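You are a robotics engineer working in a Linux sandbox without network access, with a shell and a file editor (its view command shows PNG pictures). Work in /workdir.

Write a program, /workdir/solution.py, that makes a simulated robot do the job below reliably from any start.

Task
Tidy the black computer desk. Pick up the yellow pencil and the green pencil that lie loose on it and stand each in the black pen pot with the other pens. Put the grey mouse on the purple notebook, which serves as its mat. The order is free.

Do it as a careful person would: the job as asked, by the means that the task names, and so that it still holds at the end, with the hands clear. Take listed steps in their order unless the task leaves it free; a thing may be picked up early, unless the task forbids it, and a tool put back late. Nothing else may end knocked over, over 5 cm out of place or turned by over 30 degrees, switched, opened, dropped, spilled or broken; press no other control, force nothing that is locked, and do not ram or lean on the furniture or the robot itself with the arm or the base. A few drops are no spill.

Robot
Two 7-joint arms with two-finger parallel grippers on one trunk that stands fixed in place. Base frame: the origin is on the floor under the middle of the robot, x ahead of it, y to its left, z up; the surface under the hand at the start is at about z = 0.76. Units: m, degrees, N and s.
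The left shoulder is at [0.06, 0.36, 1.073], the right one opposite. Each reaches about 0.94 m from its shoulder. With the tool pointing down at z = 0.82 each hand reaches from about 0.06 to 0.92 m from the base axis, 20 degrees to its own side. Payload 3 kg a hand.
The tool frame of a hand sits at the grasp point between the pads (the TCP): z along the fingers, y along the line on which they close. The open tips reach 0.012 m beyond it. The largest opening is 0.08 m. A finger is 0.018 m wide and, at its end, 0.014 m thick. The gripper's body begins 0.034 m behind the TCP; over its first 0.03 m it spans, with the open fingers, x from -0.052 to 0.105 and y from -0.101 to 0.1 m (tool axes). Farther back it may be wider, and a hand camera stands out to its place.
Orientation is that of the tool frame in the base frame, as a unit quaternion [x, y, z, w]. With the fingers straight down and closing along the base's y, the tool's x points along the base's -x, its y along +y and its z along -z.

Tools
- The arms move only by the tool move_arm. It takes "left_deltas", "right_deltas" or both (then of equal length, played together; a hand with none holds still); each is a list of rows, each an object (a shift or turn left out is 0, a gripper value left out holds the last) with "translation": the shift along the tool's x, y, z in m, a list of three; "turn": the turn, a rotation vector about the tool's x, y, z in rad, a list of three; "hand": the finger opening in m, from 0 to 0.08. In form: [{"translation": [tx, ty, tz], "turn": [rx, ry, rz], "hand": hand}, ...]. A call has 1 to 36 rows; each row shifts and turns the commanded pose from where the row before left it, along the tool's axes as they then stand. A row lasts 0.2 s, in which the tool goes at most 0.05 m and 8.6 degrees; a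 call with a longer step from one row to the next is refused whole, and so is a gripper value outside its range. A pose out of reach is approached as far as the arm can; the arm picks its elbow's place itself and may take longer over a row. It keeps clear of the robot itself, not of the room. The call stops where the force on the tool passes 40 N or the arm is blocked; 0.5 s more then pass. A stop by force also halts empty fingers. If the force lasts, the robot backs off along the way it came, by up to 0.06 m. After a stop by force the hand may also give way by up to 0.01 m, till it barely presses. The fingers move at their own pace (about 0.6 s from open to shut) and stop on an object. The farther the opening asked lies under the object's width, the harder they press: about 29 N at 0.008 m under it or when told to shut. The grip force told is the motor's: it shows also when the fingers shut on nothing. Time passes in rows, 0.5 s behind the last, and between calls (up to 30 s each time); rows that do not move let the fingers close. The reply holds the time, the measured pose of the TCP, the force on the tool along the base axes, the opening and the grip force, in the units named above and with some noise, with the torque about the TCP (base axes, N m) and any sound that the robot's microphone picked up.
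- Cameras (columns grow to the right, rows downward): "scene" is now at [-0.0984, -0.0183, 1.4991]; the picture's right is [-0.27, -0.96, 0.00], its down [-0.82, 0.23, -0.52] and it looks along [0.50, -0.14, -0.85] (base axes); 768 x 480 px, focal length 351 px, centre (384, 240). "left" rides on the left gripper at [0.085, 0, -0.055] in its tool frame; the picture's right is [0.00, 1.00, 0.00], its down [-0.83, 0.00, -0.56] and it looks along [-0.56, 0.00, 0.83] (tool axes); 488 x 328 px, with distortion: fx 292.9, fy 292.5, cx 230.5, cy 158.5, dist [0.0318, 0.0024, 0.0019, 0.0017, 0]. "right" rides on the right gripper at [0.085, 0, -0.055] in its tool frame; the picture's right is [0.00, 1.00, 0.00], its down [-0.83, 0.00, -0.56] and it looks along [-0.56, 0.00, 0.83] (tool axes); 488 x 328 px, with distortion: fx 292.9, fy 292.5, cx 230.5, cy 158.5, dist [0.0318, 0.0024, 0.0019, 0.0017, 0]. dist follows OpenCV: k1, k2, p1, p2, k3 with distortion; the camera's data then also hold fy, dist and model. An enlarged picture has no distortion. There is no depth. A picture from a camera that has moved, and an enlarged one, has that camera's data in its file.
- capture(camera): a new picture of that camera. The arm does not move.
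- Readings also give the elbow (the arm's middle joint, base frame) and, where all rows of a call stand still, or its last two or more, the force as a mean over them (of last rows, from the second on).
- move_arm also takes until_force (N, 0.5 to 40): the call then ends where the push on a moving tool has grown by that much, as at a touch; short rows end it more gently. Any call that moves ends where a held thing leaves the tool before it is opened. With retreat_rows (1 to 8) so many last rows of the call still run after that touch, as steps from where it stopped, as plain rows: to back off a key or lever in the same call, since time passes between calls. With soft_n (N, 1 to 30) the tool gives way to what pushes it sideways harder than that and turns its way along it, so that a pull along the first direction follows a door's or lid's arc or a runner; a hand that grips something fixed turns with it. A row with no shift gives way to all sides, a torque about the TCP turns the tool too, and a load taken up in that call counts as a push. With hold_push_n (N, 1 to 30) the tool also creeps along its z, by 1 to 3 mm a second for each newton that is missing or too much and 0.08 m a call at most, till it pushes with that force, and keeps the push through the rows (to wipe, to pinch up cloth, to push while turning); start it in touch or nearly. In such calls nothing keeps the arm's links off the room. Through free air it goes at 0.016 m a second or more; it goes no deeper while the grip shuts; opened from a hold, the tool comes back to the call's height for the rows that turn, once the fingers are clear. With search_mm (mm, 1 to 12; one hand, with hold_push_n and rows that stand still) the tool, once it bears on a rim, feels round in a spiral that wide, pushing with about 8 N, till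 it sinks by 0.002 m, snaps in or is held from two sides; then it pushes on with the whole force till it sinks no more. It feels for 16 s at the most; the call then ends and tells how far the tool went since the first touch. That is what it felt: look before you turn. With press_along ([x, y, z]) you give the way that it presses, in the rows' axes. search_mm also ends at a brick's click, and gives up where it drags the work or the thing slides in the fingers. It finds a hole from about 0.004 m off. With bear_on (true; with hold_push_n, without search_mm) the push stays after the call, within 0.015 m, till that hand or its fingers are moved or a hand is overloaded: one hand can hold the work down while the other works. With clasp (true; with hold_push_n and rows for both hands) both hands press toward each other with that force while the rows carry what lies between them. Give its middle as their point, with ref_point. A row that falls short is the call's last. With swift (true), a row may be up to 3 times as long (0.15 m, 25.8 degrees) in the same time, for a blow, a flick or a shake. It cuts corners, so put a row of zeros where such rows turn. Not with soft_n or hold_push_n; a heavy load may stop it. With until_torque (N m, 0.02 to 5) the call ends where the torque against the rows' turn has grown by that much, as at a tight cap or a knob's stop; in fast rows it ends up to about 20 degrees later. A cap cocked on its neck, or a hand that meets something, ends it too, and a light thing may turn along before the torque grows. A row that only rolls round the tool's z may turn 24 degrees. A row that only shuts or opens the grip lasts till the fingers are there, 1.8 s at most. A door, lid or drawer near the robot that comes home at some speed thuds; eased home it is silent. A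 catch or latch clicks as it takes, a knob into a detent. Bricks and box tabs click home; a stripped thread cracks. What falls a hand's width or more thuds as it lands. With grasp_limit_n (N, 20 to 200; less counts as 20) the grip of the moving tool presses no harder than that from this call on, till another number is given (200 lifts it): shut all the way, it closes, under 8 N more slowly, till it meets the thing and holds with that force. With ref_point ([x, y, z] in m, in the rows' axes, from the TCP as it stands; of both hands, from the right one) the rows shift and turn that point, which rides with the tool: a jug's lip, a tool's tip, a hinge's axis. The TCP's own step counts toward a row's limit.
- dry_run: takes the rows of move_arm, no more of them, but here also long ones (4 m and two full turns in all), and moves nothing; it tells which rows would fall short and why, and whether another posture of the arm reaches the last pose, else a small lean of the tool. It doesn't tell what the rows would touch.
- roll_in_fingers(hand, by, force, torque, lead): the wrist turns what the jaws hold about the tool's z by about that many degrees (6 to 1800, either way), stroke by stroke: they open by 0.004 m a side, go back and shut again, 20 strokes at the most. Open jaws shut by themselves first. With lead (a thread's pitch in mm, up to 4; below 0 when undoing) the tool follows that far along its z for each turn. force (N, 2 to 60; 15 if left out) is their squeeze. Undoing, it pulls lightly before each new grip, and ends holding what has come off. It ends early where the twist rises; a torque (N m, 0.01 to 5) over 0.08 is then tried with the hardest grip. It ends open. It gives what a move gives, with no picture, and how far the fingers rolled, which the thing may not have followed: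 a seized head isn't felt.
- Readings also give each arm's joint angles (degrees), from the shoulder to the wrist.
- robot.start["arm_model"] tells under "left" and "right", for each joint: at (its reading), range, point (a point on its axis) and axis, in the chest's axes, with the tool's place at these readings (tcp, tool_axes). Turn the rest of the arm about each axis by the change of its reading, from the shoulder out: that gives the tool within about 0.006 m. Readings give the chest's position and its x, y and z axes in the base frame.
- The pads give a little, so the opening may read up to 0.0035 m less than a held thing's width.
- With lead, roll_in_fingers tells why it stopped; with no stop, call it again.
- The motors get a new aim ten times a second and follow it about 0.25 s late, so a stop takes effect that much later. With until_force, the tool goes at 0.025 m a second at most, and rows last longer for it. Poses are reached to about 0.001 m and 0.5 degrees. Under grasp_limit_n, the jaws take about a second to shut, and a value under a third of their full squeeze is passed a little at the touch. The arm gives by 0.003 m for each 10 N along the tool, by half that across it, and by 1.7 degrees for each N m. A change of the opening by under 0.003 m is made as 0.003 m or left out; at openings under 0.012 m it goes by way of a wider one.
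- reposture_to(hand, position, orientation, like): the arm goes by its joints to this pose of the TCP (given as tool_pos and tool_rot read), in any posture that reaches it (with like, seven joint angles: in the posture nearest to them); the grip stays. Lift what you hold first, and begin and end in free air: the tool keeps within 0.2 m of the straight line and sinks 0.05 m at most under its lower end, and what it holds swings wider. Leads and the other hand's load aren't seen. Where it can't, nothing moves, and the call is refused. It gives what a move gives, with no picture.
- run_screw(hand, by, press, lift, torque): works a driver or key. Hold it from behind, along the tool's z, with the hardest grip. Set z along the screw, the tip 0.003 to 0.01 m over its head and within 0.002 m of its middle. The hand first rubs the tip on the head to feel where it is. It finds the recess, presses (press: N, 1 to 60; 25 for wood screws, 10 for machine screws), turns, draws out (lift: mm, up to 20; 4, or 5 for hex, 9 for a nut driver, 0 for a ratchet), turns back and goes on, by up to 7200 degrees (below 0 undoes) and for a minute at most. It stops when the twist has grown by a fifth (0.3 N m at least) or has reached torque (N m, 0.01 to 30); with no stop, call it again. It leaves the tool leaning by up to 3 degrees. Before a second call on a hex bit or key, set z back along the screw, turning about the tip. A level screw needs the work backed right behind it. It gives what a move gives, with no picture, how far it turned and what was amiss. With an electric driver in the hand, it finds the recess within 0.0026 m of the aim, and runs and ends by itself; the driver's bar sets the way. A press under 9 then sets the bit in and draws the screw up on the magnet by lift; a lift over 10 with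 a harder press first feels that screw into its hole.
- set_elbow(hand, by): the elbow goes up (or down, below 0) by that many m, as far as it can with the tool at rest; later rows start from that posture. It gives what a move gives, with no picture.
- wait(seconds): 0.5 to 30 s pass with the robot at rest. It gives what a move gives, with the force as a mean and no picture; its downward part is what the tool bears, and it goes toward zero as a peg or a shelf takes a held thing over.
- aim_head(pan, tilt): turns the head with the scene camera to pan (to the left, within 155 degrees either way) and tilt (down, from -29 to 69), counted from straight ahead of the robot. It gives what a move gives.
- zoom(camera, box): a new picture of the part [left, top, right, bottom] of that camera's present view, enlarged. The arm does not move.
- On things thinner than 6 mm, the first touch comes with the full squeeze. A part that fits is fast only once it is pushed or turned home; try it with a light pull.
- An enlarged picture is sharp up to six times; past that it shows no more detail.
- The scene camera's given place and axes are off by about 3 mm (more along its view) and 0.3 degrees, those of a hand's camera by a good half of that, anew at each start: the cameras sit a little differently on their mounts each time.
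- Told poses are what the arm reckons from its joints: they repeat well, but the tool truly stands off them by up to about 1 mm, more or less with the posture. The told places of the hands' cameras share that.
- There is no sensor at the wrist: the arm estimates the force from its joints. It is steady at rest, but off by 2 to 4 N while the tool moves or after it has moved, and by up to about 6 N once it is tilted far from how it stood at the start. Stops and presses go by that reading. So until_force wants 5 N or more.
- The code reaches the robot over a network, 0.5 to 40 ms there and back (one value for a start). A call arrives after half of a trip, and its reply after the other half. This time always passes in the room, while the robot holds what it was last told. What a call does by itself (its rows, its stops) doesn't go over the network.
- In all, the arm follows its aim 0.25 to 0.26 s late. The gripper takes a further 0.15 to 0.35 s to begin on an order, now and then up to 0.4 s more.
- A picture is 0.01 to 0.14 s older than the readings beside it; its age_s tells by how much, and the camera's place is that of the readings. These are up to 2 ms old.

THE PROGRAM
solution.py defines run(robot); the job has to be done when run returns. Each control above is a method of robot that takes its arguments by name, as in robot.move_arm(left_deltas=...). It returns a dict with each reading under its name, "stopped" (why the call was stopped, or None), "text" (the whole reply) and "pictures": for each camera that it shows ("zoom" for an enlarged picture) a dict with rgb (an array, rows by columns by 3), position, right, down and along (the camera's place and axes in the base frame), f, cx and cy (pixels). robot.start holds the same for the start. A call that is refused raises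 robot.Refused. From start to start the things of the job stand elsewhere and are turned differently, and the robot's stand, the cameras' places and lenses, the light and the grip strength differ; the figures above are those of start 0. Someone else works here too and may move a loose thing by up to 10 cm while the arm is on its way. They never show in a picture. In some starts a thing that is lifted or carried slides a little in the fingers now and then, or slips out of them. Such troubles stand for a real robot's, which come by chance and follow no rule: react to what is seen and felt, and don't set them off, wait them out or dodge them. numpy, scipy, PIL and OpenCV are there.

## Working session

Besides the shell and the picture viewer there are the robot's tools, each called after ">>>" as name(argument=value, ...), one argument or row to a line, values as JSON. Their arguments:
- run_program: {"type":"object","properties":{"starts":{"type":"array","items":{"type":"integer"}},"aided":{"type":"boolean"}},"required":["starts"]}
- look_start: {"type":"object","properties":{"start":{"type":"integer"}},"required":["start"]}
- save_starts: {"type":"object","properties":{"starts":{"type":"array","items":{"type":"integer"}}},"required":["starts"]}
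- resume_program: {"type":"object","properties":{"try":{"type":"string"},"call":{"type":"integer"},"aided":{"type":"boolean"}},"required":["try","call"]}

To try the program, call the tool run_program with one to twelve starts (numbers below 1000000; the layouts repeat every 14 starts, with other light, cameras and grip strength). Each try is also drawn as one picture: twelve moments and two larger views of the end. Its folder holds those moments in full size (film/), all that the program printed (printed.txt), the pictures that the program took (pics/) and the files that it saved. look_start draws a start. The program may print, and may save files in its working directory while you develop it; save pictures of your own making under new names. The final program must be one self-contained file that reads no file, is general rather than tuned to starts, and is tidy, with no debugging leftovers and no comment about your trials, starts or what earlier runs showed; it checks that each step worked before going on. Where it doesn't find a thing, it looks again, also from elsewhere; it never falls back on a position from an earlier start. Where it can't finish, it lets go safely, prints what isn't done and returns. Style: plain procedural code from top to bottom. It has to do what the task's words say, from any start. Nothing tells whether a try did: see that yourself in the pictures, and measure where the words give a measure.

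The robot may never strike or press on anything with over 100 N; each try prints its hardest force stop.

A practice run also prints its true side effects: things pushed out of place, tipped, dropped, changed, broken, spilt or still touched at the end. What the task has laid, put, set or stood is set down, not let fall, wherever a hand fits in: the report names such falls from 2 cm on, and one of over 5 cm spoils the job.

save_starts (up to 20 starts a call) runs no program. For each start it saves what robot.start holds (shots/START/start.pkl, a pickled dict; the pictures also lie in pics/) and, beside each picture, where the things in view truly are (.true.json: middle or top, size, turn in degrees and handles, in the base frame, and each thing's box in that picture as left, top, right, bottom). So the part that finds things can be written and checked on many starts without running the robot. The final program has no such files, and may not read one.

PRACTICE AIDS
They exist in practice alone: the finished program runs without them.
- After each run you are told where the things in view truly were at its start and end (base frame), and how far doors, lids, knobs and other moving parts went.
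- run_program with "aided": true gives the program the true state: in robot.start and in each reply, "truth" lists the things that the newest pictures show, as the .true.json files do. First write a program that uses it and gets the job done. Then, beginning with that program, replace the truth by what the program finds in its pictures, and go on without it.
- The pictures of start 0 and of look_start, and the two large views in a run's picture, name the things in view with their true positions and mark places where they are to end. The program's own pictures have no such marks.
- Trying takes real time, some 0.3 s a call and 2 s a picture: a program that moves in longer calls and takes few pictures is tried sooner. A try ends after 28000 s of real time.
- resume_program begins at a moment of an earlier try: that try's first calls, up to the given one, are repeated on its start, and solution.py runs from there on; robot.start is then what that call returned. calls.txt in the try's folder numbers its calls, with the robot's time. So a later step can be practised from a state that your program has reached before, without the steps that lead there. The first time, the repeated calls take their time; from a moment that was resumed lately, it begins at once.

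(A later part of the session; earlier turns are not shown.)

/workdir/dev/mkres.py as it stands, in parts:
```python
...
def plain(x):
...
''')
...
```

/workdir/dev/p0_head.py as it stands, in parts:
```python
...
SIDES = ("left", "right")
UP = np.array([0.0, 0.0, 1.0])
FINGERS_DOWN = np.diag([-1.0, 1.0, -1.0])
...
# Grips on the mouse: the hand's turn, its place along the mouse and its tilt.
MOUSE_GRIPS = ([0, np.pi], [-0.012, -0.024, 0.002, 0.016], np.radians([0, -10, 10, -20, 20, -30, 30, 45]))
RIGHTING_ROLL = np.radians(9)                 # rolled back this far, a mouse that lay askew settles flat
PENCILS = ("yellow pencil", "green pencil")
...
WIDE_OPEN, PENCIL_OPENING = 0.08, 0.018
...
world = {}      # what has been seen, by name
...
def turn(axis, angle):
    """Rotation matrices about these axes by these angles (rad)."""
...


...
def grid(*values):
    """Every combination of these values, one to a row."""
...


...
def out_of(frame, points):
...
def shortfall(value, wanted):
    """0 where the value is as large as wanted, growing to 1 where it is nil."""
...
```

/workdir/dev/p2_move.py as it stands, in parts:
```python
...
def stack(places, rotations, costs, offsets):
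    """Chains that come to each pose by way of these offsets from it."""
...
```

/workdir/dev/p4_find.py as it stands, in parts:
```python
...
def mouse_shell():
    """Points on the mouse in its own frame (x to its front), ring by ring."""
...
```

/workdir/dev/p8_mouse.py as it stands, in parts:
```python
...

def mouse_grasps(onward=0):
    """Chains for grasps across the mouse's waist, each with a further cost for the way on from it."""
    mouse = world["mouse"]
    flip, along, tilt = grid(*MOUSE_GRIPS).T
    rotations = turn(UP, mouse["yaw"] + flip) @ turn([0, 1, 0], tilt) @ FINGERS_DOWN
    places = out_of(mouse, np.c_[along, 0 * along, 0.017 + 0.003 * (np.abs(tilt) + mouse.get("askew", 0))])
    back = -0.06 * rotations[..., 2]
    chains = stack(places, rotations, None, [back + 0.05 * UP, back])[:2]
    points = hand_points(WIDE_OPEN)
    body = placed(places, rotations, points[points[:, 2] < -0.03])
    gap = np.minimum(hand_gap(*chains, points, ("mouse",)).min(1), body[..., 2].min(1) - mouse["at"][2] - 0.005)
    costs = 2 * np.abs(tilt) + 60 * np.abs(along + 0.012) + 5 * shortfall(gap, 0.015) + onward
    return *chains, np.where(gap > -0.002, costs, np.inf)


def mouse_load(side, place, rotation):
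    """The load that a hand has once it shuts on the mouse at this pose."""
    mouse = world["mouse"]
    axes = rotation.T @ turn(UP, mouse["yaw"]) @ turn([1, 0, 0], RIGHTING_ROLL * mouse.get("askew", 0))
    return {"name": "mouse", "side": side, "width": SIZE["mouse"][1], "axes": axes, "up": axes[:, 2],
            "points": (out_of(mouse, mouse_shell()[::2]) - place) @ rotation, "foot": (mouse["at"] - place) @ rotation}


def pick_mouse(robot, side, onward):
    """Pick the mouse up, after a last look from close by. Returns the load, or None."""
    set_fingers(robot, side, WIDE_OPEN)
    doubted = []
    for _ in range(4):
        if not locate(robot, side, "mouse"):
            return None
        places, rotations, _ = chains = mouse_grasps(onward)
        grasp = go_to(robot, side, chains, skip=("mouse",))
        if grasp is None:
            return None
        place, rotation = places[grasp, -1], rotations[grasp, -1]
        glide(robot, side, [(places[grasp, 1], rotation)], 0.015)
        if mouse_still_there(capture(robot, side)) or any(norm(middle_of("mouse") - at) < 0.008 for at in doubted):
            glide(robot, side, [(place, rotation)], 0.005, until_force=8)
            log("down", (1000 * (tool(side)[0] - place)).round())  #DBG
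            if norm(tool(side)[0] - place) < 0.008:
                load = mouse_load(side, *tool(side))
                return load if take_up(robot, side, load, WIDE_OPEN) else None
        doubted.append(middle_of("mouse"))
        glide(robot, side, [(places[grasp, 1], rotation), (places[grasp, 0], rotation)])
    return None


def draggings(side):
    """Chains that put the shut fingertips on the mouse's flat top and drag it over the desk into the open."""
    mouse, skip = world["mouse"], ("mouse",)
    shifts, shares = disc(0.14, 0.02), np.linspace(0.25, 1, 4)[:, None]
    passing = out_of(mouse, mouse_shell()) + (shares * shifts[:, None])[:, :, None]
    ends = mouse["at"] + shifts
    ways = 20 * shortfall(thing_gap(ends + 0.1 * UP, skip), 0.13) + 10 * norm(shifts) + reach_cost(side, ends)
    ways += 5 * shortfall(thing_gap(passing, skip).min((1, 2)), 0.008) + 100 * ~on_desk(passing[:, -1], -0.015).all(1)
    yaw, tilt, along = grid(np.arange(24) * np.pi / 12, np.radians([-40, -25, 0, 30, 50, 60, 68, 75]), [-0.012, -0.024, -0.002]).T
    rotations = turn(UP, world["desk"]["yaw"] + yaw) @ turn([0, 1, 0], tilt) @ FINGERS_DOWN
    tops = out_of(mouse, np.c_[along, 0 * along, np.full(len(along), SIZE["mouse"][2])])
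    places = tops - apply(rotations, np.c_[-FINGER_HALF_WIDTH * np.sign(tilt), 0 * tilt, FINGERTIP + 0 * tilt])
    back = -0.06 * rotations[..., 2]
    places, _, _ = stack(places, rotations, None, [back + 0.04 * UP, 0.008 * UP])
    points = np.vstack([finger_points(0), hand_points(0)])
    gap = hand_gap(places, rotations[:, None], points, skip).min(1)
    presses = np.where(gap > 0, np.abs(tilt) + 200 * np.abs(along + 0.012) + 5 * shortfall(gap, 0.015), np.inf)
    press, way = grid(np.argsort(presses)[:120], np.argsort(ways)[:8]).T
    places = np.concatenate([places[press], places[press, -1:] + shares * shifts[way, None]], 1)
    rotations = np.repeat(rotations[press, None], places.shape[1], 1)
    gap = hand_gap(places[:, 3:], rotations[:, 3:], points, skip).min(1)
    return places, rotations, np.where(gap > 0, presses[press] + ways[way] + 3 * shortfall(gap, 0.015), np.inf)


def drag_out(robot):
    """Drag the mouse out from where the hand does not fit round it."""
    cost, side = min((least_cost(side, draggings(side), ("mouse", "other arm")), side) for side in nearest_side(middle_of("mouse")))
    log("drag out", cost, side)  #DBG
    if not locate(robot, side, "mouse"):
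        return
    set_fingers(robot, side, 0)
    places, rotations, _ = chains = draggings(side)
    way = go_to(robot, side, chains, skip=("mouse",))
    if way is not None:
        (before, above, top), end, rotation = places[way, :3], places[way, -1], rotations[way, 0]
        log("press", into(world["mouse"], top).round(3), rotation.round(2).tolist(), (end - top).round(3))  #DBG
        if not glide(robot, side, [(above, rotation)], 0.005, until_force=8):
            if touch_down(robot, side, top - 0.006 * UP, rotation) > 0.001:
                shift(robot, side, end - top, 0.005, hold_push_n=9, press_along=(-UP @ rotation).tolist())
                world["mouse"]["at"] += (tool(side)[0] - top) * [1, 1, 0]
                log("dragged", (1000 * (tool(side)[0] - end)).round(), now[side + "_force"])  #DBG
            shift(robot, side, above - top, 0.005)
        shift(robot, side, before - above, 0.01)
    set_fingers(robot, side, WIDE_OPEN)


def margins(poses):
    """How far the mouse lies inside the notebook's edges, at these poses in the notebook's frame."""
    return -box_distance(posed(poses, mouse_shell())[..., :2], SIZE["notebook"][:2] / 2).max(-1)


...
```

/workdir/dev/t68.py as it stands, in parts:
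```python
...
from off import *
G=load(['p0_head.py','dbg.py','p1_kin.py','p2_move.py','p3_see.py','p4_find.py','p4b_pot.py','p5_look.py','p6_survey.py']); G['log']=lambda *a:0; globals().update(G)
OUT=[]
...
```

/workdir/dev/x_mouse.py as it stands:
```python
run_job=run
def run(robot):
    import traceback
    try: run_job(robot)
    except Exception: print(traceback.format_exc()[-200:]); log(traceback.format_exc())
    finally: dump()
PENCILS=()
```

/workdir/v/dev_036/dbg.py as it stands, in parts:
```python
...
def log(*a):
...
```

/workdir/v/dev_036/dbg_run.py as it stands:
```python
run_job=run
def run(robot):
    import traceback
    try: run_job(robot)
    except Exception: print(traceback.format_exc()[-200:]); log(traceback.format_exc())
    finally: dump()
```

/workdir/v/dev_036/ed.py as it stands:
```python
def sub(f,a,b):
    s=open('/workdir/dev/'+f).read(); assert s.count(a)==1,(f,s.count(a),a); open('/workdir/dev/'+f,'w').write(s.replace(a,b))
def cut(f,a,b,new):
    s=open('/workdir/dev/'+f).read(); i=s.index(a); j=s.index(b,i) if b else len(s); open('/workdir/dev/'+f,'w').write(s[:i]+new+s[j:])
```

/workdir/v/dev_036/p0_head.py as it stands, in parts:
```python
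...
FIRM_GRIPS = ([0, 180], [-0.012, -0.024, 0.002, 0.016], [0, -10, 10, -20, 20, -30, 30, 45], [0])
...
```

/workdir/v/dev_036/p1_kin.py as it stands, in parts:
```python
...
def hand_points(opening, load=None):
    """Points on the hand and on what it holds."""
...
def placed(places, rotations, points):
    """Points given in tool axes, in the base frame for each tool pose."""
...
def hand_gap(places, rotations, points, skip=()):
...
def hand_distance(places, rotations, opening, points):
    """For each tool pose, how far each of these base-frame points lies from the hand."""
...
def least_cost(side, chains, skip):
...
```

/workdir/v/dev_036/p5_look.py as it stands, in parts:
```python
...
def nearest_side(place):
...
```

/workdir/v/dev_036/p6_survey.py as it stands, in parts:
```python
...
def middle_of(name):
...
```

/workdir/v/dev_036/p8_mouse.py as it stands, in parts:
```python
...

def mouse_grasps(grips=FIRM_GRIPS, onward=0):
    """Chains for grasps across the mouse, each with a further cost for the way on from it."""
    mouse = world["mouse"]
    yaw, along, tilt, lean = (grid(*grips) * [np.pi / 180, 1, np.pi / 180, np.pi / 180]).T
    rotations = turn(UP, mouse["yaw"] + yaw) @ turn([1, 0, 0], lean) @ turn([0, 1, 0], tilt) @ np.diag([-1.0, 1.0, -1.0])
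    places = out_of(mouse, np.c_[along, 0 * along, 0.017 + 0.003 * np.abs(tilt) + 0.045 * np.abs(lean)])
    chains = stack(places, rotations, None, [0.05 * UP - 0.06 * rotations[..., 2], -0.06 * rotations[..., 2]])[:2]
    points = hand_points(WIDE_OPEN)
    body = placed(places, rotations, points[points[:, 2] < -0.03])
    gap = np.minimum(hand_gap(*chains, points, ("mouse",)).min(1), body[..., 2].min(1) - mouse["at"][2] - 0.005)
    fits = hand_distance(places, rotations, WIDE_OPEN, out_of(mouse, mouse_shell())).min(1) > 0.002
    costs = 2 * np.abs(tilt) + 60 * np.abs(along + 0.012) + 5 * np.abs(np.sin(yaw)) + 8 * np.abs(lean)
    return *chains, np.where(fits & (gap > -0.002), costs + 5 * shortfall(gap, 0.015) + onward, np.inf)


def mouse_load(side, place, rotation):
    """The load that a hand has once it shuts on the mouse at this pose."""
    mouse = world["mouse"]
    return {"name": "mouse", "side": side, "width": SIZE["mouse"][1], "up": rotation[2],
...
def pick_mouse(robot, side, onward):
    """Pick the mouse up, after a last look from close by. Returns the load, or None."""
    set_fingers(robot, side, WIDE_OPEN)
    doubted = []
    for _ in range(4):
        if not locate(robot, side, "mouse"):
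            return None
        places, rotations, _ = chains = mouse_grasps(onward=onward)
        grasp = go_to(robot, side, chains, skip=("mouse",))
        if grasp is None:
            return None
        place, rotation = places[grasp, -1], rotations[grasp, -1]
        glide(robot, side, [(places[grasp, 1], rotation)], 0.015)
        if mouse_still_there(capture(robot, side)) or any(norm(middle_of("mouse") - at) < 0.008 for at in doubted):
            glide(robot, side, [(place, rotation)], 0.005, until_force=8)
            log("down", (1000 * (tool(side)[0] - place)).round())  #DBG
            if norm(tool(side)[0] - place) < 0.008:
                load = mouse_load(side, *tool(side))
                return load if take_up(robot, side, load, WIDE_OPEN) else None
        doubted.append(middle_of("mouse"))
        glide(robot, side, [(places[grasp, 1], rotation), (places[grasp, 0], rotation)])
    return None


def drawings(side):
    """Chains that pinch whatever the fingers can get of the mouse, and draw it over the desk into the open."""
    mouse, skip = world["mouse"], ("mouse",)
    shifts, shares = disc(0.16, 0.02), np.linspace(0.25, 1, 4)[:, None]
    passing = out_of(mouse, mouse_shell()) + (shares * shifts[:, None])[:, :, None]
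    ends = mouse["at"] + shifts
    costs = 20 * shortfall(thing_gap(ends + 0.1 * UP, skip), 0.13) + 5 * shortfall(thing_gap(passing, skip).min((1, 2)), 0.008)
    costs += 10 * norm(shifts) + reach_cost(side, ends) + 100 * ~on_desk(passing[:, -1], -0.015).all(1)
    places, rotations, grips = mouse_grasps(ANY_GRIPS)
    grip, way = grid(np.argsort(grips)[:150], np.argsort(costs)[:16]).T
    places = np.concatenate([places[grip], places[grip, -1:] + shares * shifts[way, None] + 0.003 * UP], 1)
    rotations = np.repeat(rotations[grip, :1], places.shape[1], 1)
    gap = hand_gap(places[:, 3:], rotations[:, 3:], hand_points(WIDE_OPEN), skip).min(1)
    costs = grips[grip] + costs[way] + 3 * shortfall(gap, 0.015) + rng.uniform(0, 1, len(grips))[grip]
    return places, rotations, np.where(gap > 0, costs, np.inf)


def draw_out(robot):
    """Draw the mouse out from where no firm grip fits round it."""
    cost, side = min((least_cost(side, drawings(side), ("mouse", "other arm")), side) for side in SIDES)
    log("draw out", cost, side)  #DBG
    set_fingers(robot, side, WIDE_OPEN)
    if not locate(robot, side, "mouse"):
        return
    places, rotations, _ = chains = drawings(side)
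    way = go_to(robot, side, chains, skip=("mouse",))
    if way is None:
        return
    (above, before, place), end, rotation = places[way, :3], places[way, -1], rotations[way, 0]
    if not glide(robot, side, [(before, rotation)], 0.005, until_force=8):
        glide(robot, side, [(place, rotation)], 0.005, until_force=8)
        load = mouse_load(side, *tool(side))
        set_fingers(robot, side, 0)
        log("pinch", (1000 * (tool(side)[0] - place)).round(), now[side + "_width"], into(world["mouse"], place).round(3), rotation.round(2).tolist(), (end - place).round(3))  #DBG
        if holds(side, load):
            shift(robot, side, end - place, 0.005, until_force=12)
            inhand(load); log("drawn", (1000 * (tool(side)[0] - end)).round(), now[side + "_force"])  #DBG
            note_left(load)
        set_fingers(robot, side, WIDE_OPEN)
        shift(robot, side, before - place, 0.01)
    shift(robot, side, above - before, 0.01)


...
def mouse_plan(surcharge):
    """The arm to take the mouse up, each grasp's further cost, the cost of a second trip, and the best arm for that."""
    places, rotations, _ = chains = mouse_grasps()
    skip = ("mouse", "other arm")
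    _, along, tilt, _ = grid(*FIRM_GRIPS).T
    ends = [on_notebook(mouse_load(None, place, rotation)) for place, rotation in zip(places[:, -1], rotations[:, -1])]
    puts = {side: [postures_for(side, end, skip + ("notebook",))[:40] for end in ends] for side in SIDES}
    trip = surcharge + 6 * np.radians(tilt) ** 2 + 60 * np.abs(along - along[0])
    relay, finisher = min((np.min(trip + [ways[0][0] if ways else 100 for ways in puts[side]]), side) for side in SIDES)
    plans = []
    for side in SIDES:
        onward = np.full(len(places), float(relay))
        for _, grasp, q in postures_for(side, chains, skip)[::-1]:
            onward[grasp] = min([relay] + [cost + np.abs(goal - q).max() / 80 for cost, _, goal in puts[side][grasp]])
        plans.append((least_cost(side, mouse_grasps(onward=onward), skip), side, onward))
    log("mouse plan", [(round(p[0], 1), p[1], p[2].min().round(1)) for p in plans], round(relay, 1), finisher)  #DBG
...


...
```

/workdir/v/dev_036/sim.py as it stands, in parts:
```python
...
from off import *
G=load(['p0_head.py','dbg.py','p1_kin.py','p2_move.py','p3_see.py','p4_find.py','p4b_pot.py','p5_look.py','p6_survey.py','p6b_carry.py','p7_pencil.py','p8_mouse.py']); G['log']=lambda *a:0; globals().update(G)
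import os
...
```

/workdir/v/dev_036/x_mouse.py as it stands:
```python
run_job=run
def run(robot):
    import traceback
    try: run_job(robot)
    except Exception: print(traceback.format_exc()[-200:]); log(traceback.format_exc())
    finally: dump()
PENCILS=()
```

```bash
cd /workdir; grep -hE "PINCH|no way|Error|STOP" runs/041_start*/log.txt | cut -c1-220
```

```text
[36] PINCH 0 -0.03 0 missed [0.2] w 0.0622 0.0622 slid [ 1. -0.  0.] -1 [0] None
[50] PINCH 0 -0.036 0 missed [0.7] w 0.0619 0.0619 slid [ 0. -5.  0.] 1 [14] None
[65] PINCH 0 -0.042 0 missed [1.9] w 0.0598 0.0604 slid [ 0. -1.  0.] 0 [14] None
[79] PINCH 0 -0.048 0 missed [4.4] w 0.0555 0.0544 slid [ 2. -1.  0.] 2 [14] None
[94] PINCH 8 -0.03 0 missed [2.5] w 0.0633 0.0633 slid [-1.  5.  0.] 0 [0] None
[108] PINCH 15 -0.024 0 missed [6.9] w 0.0651 0.0651 slid [-0. -3.  0.] -1 [14] None
[123] PINCH 15 -0.032 0 missed [8.] w 0.0639 0.0639 slid [-1. -1.  0.] -2 [14] None
[137] PINCH 25 -0.016 0 missed [9.9] w 0.0693 0.0691 slid [ 1. -1.  0.] 2 [14] None
[152] PINCH 25 -0.024 0 missed [12.2] w 0.0676 0.0676 slid [-3.  6.  0.] -1 [0] None
[168] PINCH 0 -0.03 15 missed [1.1] w 0.0569 0.0441 slid [ 4. -1.  0.] -17 [14] None
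[184] PINCH 0 0.028 0 missed [3.3] w 0.055 0.055 slid [ 1. -1.  0.] 0 [14] None
[198] PINCH 0 0.036 0 missed [4.] w 0.0548 0.0548 slid [2. 0. 0.] 1 [14] None
[212] PINCH 0 0.042 0 missed [4.6] w 0.0543 0.0543 slid [1. 0. 0.] 2 [14] None
[225] PINCH 15 0.016 0 missed [8.7] w 0.0559 0.0559 slid [-4.  1.  0.] 14 [0] None
[239] PINCH 25 0.01 0 missed [7.5] w 0.0555 0.0555 slid [-5. -4.  0.] -339 [0] None
[249] STOP call stopped in row 3 (right hand): the force on the tool passed its limit at 40 N (the readings are from after the stop); the commanded pose is now the me [array([0.386, 0.41 , 1.263]), array([ 0.444, -0.556,
[253] PINCH 0 0.02 15 missed [4.4] w 0.0454 0.0363 slid [-20.  44.   0.] -10 [0] None
[30] PINCH 0 -0.03 0 missed [0.2] w 0.0619 0.0619 slid [ 0. -6.  0.] 1 [14] None
[44] PINCH 0 -0.036 0 missed [0.7] w 0.0619 0.0619 slid [-1.  3.  0.] 3 [0] None
[58] PINCH 0 -0.042 0 missed [1.9] w 0.0605 0.0605 slid [-0. -5.  0.] 0 [14] None
[73] PINCH 0 -0.048 0 missed [4.4] w 0.0558 0.0558 slid [-1.  4.  0.] 0 [0] None
[87] PINCH -8 -0.03 0 missed [2.5] w 0.063 0.063 slid [-1. -0.  0.] 2 [0] None
[101] PINCH -15 -0.024 0 missed [6.9] w 0.0652 0.0644 slid [ 2. -3.  0.] -3 [0] None
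[115] PINCH -15 -0.032 0 missed [8.] w 0.0637 0.0637 slid [-1. -4.  0.] 0 [14] None
[128] PINCH -25 -0.016 0 missed [9.9] w 0.0702 0.0702 slid [-1.  4.  0.] 1 [0] None
[142] PINCH -25 -0.024 0 missed [12.2] w 0.0677 0.0677 slid [ 0. -2.  0.] 0 [0] None
[157] PINCH 0 -0.03 -15 missed [1.1] w 0.0619 0.0619 slid [ 1. -1.  0.] 2 [0] None
[173] PINCH 0 0.028 0 missed [3.3] w 0.0551 0.0551 slid [1. 1. 0.] -1 [0] None
[186] PINCH 0 0.036 0 missed [4.] w 0.0547 0.0547 slid [ 0. -0.  0.] -1 [0] None
[200] PINCH 0 0.042 0 missed [4.6] w 0.0536 0.0536 slid [3. 1. 0.] -2 [0] None
[214] PINCH -15 0.016 0 missed [8.7] w 0.058 0.058 slid [-4.  2.  0.] -7 [0] None
[228] PINCH -25 0.01 0 missed [7.5] w 0.0576 0.0576 slid [-6.  4.  0.] 343 [14] None
[238] STOP call stopped in row 2 (right hand): the held thing left the tool; the commanded pose is now the measured one [array([0.386, 0.409, 1.263]), array([ 0.472, -0.321,  0.797])]
[243] PINCH 0 0.02 -15 missed [4.4] w 0.0 0.0 slid [-23. -10.   0.] 0 [0] None
```

```bash
cd /workdir/dev; python3 - <<'E'
from ed import *
s=open('p8_mouse.py').read()
a=s.index('def mouse_grasps'); b=s.index('def mouse_load')
s=s[:a]+'''def mouse_grasps(grips=FIRM_GRIPS, onward=0):
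    """Chains for grasps across the mouse, each with a further cost for the way on from it."""
    mouse = world["mouse"]
    yaw, along, tilt = grid(*grips).T
    rotations = turn(UP, mouse["yaw"] + yaw) @ turn([0, 1, 0], tilt) @ FINGERS_DOWN
    places = out_of(mouse, np.c_[along, 0 * along, 0.017 + 0.003 * (np.abs(tilt) + mouse.get("askew", 0))])
    back = -0.06 * rotations[..., 2]
    chains = stack(places, rotations, None, [back + 0.05 * UP, back])[:2]
    points = hand_points(WIDE_OPEN)
    body = placed(places, rotations, points[points[:, 2] < -0.03])
    gap = np.minimum(hand_gap(*chains, points, ("mouse",)).min(1), body[..., 2].min(1) - mouse["at"][2] - 0.005)
    fits = hand_distance(places, rotations, WIDE_OPEN, out_of(mouse, mouse_shell())).min(1) > 0.002
    bites = np.abs(along + 0.004) + 0.06 * np.abs(np.sin(yaw)) < 0.045
    costs = 2 * np.abs(tilt) + 60 * np.abs(along + 0.012) + 5 * np.abs(np.sin(yaw)) + 5 * shortfall(gap, 0.015)
    return *chains, np.where(fits & bites & (gap > -0.002), costs + onward, np.inf)


'''+s[b:]
o=open('../v/dev_036/p8_mouse.py').read()
a=s.index('def draggings'); b=s.index('def margins')
s=s[:a]+o[o.index('def drawings'):o.index('def margins')]+s[b:]
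s=s.replace('mouse_grasps(onward)','mouse_grasps(onward=onward)').replace('drag_out(robot)','draw_out(robot)').replace('grid(*MOUSE_GRIPS)','grid(*FIRM_GRIPS)')
s=s.replace('''    cost, side = min((least_cost(side, drawings(side), ("mouse", "other arm")), side) for side in SIDES)
    log("draw out", cost, side)  #DBG
''','''    side = min(nearest_side(middle_of("mouse")), key=lambda arm: least_cost(arm, drawings(arm), ("mouse", "other arm")))
    log("draw out", side)  #DBG
''')
s=s.replace('shares * shifts[way, None] + 0.003 * UP','shares * shifts[way, None] + 0.001 * UP')
open('p8_mouse.py','w').write(s)
s=open('p0_head.py').read()
a=s.index("MOUSE_GRIPS"); b=s.index('RIGHTING_ROLL')
s=s[:a]+'''FIRM_GRIPS = ([0, np.pi], [-0.012, -0.024, 0.002, 0.016], np.radians([0, -10, 10, -20, 20, -30, 30, 45]))
ANY_GRIPS = (np.radians(np.r_[-24:25:8, 156:205:8]), np.linspace(-0.048, 0.04, 12), np.radians([-30, 0, 20, 35, 45, 55, 62]))
'''+s[b:]
open('p0_head.py','w').write(s)
E
cd ..; sed -i 's/draggings/drawings/' dev/t66.py; python3 dev/t66.py; sed -n '/^def drawings/,/^def margins/p' dev/p8_mouse.py
```

```text
2.1099050045013428 29 - 9/0>1 15/0>1 10/20>0 9/30>0 7/0>0 8/45>0 - - - 8/30>0 - - - - 7/35>0 - 9/45>0 9/30>1 9/45>1 8/45>0 - 9/45>0 15/30>1 - 9/30>0 - 8/30>0 8/30>0 8/30>0 8/30>0 12/30>0 - 11/30>0 - 10/30>0 9/30>0 - 13/30>0 13/30>0 9/30>0 9/30>0 8/30>0 8/30>0 - -
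def drawings(side):
    """Chains that pinch whatever the fingers can get of the mouse, and draw it over the desk into the open."""
    mouse, skip = world["mouse"], ("mouse",)
    shifts, shares = disc(0.16, 0.02), np.linspace(0.25, 1, 4)[:, None]
    passing = out_of(mouse, mouse_shell()) + (shares * shifts[:, None])[:, :, None]
    ends = mouse["at"] + shifts
    costs = 20 * shortfall(thing_gap(ends + 0.1 * UP, skip), 0.13) + 5 * shortfall(thing_gap(passing, skip).min((1, 2)), 0.008)
    costs += 10 * norm(shifts) + reach_cost(side, ends) + 100 * ~on_desk(passing[:, -1], -0.015).all(1)
    places, rotations, grips = mouse_grasps(ANY_GRIPS)
    grip, way = grid(np.argsort(grips)[:150], np.argsort(costs)[:16]).T
    places = np.concatenate([places[grip], places[grip, -1:] + shares * shifts[way, None] + 0.001 * UP], 1)
    rotations = np.repeat(rotations[grip, :1], places.shape[1], 1)
    gap = hand_gap(places[:, 3:], rotations[:, 3:], hand_points(WIDE_OPEN), skip).min(1)
    costs = grips[grip] + costs[way] + 3 * shortfall(gap, 0.015) + rng.uniform(0, 1, len(grips))[grip]
    return places, rotations, np.where(gap > 0, costs, np.inf)


def draw_out(robot):
    """Draw the mouse out from where no firm grip fits round it."""
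    side = min(nearest_side(middle_of("mouse")), key=lambda arm: least_cost(arm, drawings(arm), ("mouse", "other arm")))
    log("draw out", side)  #DBG
    set_fingers(robot, side, WIDE_OPEN)
    if not locate(robot, side, "mouse"):
        return
    places, rotations, _ = chains = drawings(side)
    way = go_to(robot, side, chains, skip=("mouse",))
    if way is None:
        return
    (above, before, place), end, rotation = places[way, :3], places[way, -1], rotations[way, 0]
    if not glide(robot, side, [(before, rotation)], 0.005, until_force=8):
        glide(robot, side, [(place, rotation)], 0.005, until_force=8)
        load = mouse_load(side, *tool(side))
        set_fingers(robot, side, 0)
        log("pinch", (1000 * (tool(side)[0] - place)).round(), now[side + "_width"], into(world["mouse"], place).round(3), rotation.round(2).tolist(), (end - place).round(3))  #DBG
        if holds(side, load):
            shift(robot, side, end - place, 0.005, until_force=12)
            inhand(load); log("drawn", (1000 * (tool(side)[0] - end)).round(), now[side + "_force"])  #DBG
            note_left(load)
        set_fingers(robot, side, WIDE_OPEN)
        shift(robot, side, before - place, 0.01)
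    shift(robot, side, above - before, 0.01)


def margins(poses):
```

```bash
cd /workdir/dev; python3 - <<'E'
from ed import *
sub('p8_mouse.py','''    places = out_of(mouse, np.c_[along, 0 * along, 0.017 + 0.003 * (np.abs(tilt) + mouse.get("askew", 0))])
    back = -0.06 * rotations[..., 2]
    chains = stack(places, rotations, None, [back + 0.05 * UP, back])[:2]
    points = hand_points(WIDE_OPEN)
    body = placed(places, rotations, points[points[:, 2] < -0.03])
    gap = np.minimum(hand_gap(*chains, points, ("mouse",)).min(1), body[..., 2].min(1) - mouse["at"][2] - 0.005)
''','''    points = hand_points(WIDE_OPEN)
    hanging = np.max(-rotations[:, 2] @ points[points[:, 2] < -0.03].T, 1)
    height = np.maximum(0.017 + 0.003 * (np.abs(tilt) + mouse.get("askew", 0)), hanging + 0.004)
    places, back = out_of(mouse, np.c_[along, 0 * along, height]), -0.06 * rotations[..., 2]
    chains = stack(places, rotations, None, [back + 0.05 * UP, back])[:2]
    gap = np.minimum(hand_gap(*chains, points, ("mouse",)).min(1), height - hanging - 0.005)
''')
sub('p0_head.py','np.radians([-30, 0, 20, 35, 45, 55, 62])','np.radians([-33, 0, 25, 45, 52, 57])')
E
cd ..; python3 dev/t66.py
```

```text
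1.697740077972412 34 14/57>0 9/0>1 14/0>1 8/25>1 10/45>0 7/0>0 8/45>0 - - - 12/33>0 - - - - 7/25>0 16/57>0 10/45>0 12/33>1 9/45>1 9/45>0 14/57>0 9/45>0 13/52>0 - 10/45>0 - 9/45>0 8/45>1 11/45>0 9/45>0 13/33>0 - 13/33>0 - 13/33>0 12/45>0 14/57>0 13/33>0 14/33>0 12/33>0 12/33>0 11/33>0 10/45>0 13/33>0 -
```

```bash
cd /workdir; python3 dev/mkres.py 104 x_mouse.py
```

```text
2019 ../solution.py
```

>>> resume_program(
  try="034_start104",
  call=225,
  aided=true,
)

```text
start 104: the program ran to its end; ended at 559 s after 162 calls; force stops 0; side effects: none; picture: runs/042_start104/film.png
truly, at the start (base frame, m): pencil middle [0.325, -0.132, 0.764], turned -90.0 degrees; pen pot middle [0.559, -0.228, 0.809], turned 76.0 degrees; pencil middle [0.509, 0.214, 0.764], turned -137.0 degrees; computer mouse middle [0.561, -0.432, 0.779], turned -150.0 degrees; notebook middle [0.756, 0.2, 0.766], turned -46.0 degrees; pen middle [0.586, -0.219, 0.835], turned -164.0 degrees; pen middle [0.532, -0.235, 0.835], turned 12.0 degrees; pen middle [0.567, -0.201, 0.835], turned -102.0 degrees; marker pen middle [0.553, -0.244, 0.831], turned -177.0 degrees
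truly, at the end (base frame, m): pencil middle [0.55, -0.215, 0.835], turned -55.0 degrees; pen pot middle [0.559, -0.228, 0.809], turned 76.0 degrees; pencil middle [0.534, -0.225, 0.85], turned 54.0 degrees; computer mouse middle [0.756, 0.198, 0.792], turned -47.0 degrees; notebook middle [0.756, 0.2, 0.766], turned -46.0 degrees
All done.
```

```bash
cd /workdir; cut -c1-200 runs/042_start104/log.txt | grep -E "pinch|touch|draw|seen mouse|wheel|STOP|inhand|shut|lost|===" | head -50
```

```text
[328] seen mouse [ 0.656 -0.447  0.76 ] 0.84 err [ 7 -3] yaw -1 tilt 0
[331] === try mouse
[333] draw out right
[342] seen mouse [ 0.652 -0.444  0.76 ] 0.96 err [3 0] yaw -2 tilt 0
[342] === try mouse
[348] draw out right
[358] seen mouse [ 0.651 -0.444  0.76 ] 0.99 err [2 0] yaw -1 tilt 0
[379] pinch [ 0. -0. -0.] 0.0676 [-0.024  0.     0.019] [[-0.82, 0.23, 0.53], [0.19, 0.97, -0.12], [-0.54, 0.0, -0.84]] [-0.12  -0.02   0.001]
[384] inhand mouse true [-17.5  -6.5  11.3] model [-12.6  -6.1   5.8] w 0.0676 tilt 0 z [0.76, 0.798]
[384] drawn [-1.  1. -1.] [-0.6, 0.1, -0.7]
[389] === try mouse
[436] wheel 0.5
[436] seen mouse [ 0.533 -0.46   0.76 ] 1.13 err [ 3 -1] yaw -0 tilt 0
[448] shut 0.0623 32.5
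[480] touch 6 stopped in row 22 (right hand): the force on the tool changed by as much as was asked; the commanded pose now lies on the row's li [0.2 0.3 2.9] [-0.7, 0.6, -0.1]
[483] === try mouse
[514] wheel 0.5
[514] seen mouse [0.582 0.075 0.76 ] 1.17 err [1 1] yaw -1 tilt 0
[528] shut 0.0623 33.1
[543] inhand mouse true [-12.1  -0.6  -1. ] model [-4.5 -0.1 -3.3] w 0.0623 tilt 0 z [0.802, 0.841]
[549] touch 6 stopped in row 22 (left hand): the force on the tool changed by as much as was asked; the commanded pose now lies on the row's lin [0.3 0.  3. ] [-0.5, -2.7, -2.0]
[553] wheel 0.5
[553] seen mouse [0.756 0.2   0.773] 1.15 err [0 2] yaw -1 tilt 0
[553] wheel 0.5
```

```bash
cd /workdir; python3 dev/mkres.py 108 x_mouse.py
```

```text
2019 ../solution.py
```

>>> resume_program(
  try="034_start108",
  call=311,
  aided=true,
)

```text
start 108: the program ran to its end; ended at 656 s after 92 calls; force stops 0; side effects: none; picture: runs/043_start108/film.png
truly, at the start (base frame, m): pencil middle [0.375, -0.2, 0.764], turned -90.0 degrees; pen pot middle [0.609, -0.28, 0.809], turned -16.0 degrees; pencil middle [0.538, 0.197, 0.764], turned 23.0 degrees; computer mouse middle [0.634, -0.479, 0.779], turned 116.0 degrees; notebook middle [0.812, 0.098, 0.766], turned 90.0 degrees; pen middle [0.617, -0.308, 0.835], turned 104.0 degrees; pen middle [0.636, -0.289, 0.835], turned 166.0 degrees; pen middle [0.603, -0.253, 0.835], turned -80.0 degrees; marker pen middle [0.593, -0.274, 0.831], turned 91.0 degrees; keyboard middle [0.48, -0.15, 0.773], turned -90.0 degrees
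truly, at the end (base frame, m): pencil middle [0.6, -0.295, 0.835], turned 33.0 degrees; pen pot middle [0.609, -0.28, 0.809], turned -16.0 degrees; pencil middle [0.585, -0.274, 0.839], turned -70.0 degrees; computer mouse middle [0.81, 0.102, 0.792], turned -91.0 degrees; notebook middle [0.812, 0.098, 0.766], turned 90.0 degrees
All done.
```

```bash
cd /workdir; cut -c1-200 runs/043_start108/log.txt | grep -E "pinch|touch|draw|seen mouse|wheel|STOP|inhand|shut|lost|===|plan" | head -50
```

```text
[512] seen mouse None
[512] seen mouse None
[512] seen mouse None
[530] seen mouse None
[536] seen mouse None
[541] wheel -5.2
[541] seen mouse [0.827 0.105 0.76 ] 0.8 err [14  2] yaw -0 tilt 14
[546] === try mouse
[561] draw out left
[568] wheel -3.8
[568] seen mouse [0.814 0.104 0.773] 1.13 err [1 1] yaw 2 tilt 14
[581] pinch [1. 0. 1.] 0.0624 [-0.016  0.     0.02 ] [[-0.94, 0.33, 0.0], [0.33, 0.94, 0.0], [0.0, 0.0, -1.0]] [-0.16   0.     0.001]
[588] inhand mouse true [-15.7  -1.6   1.9] model [-6.5 -0.5 -0.3] w 0.0624 tilt 14 z [0.765, 0.817]
[588] drawn [ 0.  0. -1.] [1.4, -0.2, 0.4]
[593] === try mouse
[597] mouse plan [(np.float64(1.5), 'left', np.float64(1.0)), (np.float64(5.5), 'right', np.float64(2.6))] 5.6 left
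[616] wheel 0.0
[616] seen mouse [0.652 0.111 0.76 ] 1.16 err [2 1] yaw -0 tilt 0
[627] shut 0.0624 44.0
[638] inhand mouse true [-11.3  -0.6  -1.5] model [-4.  -0.4 -3.2] w 0.0624 tilt 0 z [0.802, 0.841]
[644] touch 6 stopped in row 22 (left hand): the force on the tool changed by as much as was asked; the commanded pose now lies on the row's lin [ 1.1 -0.4  3.1] [-0.2, 1.0, 1.7]
[651] wheel 0.5
[651] seen mouse [0.811 0.103 0.773] 1.18 err [1 1] yaw -1 tilt 0
[651] wheel 0.5
```

```bash
cd /workdir; cut -c1-160 runs/043_start108/log.txt | head -44; sed -n '/^def tidy_mouse/,$p' dev/p8_mouse.py
```

```text
[510] pic 0 scene 
[510] desk [ 0.711 -0.287 -0.012] 0.87
[512] pic 1 scene 
[512] desk [ 0.71  -0.287 -0.01 ] 0.88
[512] seen keyboard [ 0.481 -0.145  0.76 ] 0.82 
[512] notebook fit 0.39 None
[512] seen notebook None
[512] seen mouse None
[512] pic 2 scene 
[512] ring [ 0.6055 -0.2755  0.76  ] 0.65 0.47
[512] seen pot [ 0.607 -0.274  0.76 ] 0 err [-2  6] yaw 16 tilt 0
[512] seen mouse None
[512] pic 3 scene 
[512] seen mouse None
[512] path right [(np.float64(1.4), 0, 1)]
[517] pic 4 right 
[517] notebook fit 0.05 None
[517] seen notebook None
[517] path right [(np.float64(2.2), 0, 4)]
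[521] pic 5 right 
[521] notebook fit 0.05 None
[521] seen notebook None
[521] path right [(np.float64(0.3), 0, 1)]
[523] path left [(np.float64(1.4), 0, 1)]
[525] pic 6 left 
[525] notebook fit 0.25 None
[525] seen notebook None
[525] path left [(np.float64(0.3), 0, 1)]
[528] path right [(np.float64(1.4), 0, 1)]
[530] pic 7 right 
[530] seen mouse None
[530] path right [(np.float64(2.2), 0, 4)]
[536] pic 8 right 
[536] seen mouse None
[536] path right [(np.float64(0.3), 0, 1)]
[538] path left [(np.float64(1.4), 0, 1)]
[541] pic 9 left 
[541] wheel -5.2
[541] seen mouse [0.827 0.105 0.76 ] 0.8 err [14  2] yaw -0 tilt 14
[541] path left [(np.float64(0.3), 0, 1)]
[544] path right [(np.float64(1.4), 0, 1)]
[546] pic 10 right 
[546] seen keyboard [ 0.481 -0.145  0.76 ] 0.82 err [1 5] yaw -1 tilt 0
[546] seen keyboard [ 0.481 -0.148  0.76 ] 0.84 err [1 2] yaw 0 tilt 0
def tidy_mouse(robot, tries):
    """One try at putting the mouse on the notebook or, the more readily in early tries, within easier reach of it."""
    if not all(thing in world or search(robot, thing) for thing in ("mouse", "notebook")):
        return
    rest_both(robot)
    if not any(postures_for(side, mouse_grasps(), ("mouse", "other arm")) for side in SIDES):
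        draw_out(robot)
        return
    side, onward, relay, finisher = mouse_plan(4 + tries)
    if onward.min() < relay and not locate(robot, side, "notebook"):
        return
    load = pick_mouse(robot, side, onward)
    if not load:
        return
    if least_cost(side, on_notebook(load), ("mouse", "notebook")) < relay + 2 and put_on_notebook(robot, load):
        picture = locate(robot, side, "mouse")
        if picture and (notice(picture, "notebook") or locate(robot, side, "notebook")):
            world["mouse"] = (find_mouse(picture) or world["mouse"]) | {"checked": True}
    elif holds(side, load):
        lay_aside(robot, load, finisher, "notebook")
    else:
        note_left(load)


def on_mat():
    """Whether the mouse has been seen lying flat and wholly on the notebook."""
    if not world.get("mouse", {}).get("checked") or world["mouse"].get("askew"):
        return False
    mouse, notebook = world["mouse"], world["notebook"]
    return margins(np.r_[into(notebook, mouse["at"])[:2], mouse["yaw"] - notebook["yaw"]]) > 0.002
```

```bash
cd /workdir; ls; ls dev; wc -l dev/p*.py; cat dev/build.sh; cat dev/mkres.py; cat dev/x_mouse.py
```

```text
__pycache__
dev
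mont.py
pics
runs
shots
solution.py
start0
tab.py
v
base.py
build.sh
cam.py
dbg.py
dbg_run.py
ed.py
ev.sh
kin.py
lg.sh
mkres.py
off.py
old_find_mouse.py
p0_head.py
p1_kin.py
p2_move.py
p3_see.py
p4_find.py
p4b_pot.py
p5_look.py
p6_survey.py
p6b_carry.py
p7_pencil.py
p8_mouse.py
p9_run.py
pens.py
plan.py
show.py
sim.py
t1.py
t10.py
t11.py
t12.py
t13.py
t14.py
t15.py
t16.py
t17.py
t18.py
t19.py
t2.py
t20.py
t21.py
t22.py
t23.py
t24.py
t25.py
t26.py
t27.py
t28.py
t29.py
t3.py
t30.py
t31.py
t32.py
t33.py
t34.py
t35.py
t35b.py
t36.py
t37.py
t38.py
t39.py
t4.py
t40.py
t41.py
t42.py
t43.py
t44.py
t45.py
t46.py
t47.py
t48.py
t49.py
t5.py
t50.py
t51.py
t52.py
t53.py
t54.py
t55.py
t56.py
t57.py
t58.py
t59.py
t6.py
t60.py
t61.py
t62.py
t63.py
t64.py
t65.py
t66.py
t67.py
t68.py
t69.py
t7.py
t70.py
t71.py
t8.py
t9.py
tile.py
unused.py
x_collect.py
x_grip.py
x_mouse.py
x_one.py
x_pinch.py
x_press.py
x_tmp.py
   135 dev/p0_head.py
   326 dev/p1_kin.py
   134 dev/p2_move.py
   120 dev/p3_see.py
   341 dev/p4_find.py
    93 dev/p4b_pot.py
   101 dev/p5_look.py
   170 dev/p6_survey.py
    78 dev/p6b_carry.py
   279 dev/p7_pencil.py
   175 dev/p8_mouse.py
    21 dev/p9_run.py
    10 dev/pens.py
    21 dev/plan.py
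  2004 total
#!/bin/bash
# build.sh [final] : assemble solution.py
cd /workdir/dev
if [ "$1" = final ]; then
  cat p0_head.py p1_kin.py p2_move.py p3_see.py p4_find.py p4b_pot.py p5_look.py p6_survey.py p6b_carry.py p7_pencil.py p8_mouse.py p9_run.py | grep -v '#DBG' > ../solution.py
else
  cat p0_head.py dbg.py p1_kin.py p2_move.py p3_see.py p4_find.py p4b_pot.py p5_look.py p6_survey.py p6b_carry.py p7_pencil.py p8_mouse.py p9_run.py ${1:-dbg_run.py} > ../solution.py
fi
python3 -m py_compile ../solution.py && wc -l ../solution.py
# mkres.py start [body-file] : build a resumable debug solution
import sys,pickle,subprocess,numpy as np
st=pickle.load(open(f'/workdir/shots/{int(sys.argv[1])%14}/start.pkl','rb'))
def plain(x):
    if isinstance(x,dict): return {k:plain(v) for k,v in x.items() if k!='rgb'}
    return np.asarray(x).tolist()
base={k:plain(st[k]) for k in ('arm_model','chest position','chest axes')}
body=open('/workdir/dev/'+(sys.argv[2] if len(sys.argv)>2 else 'dbg_run.py')).read()
open('/workdir/dev/x_tmp.py','w').write(body+f'''
run_inner=run
def run(robot):
    class R:
        def __getattr__(s,n): return getattr(robot,n)
    r=R(); r.start=dict({base!r},**robot.start); r.start['pictures']={{c:robot.capture(camera=c)['pictures'][c] for c in ('scene','left','right')}}
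    run_inner(r)
''')
subprocess.run(['/workdir/dev/build.sh','x_tmp.py'])
run_job=run
def run(robot):
    import traceback
    try: run_job(robot)
    except Exception: print(traceback.format_exc()[-200:]); log(traceback.format_exc())
    finally: dump()
PENCILS=()
```

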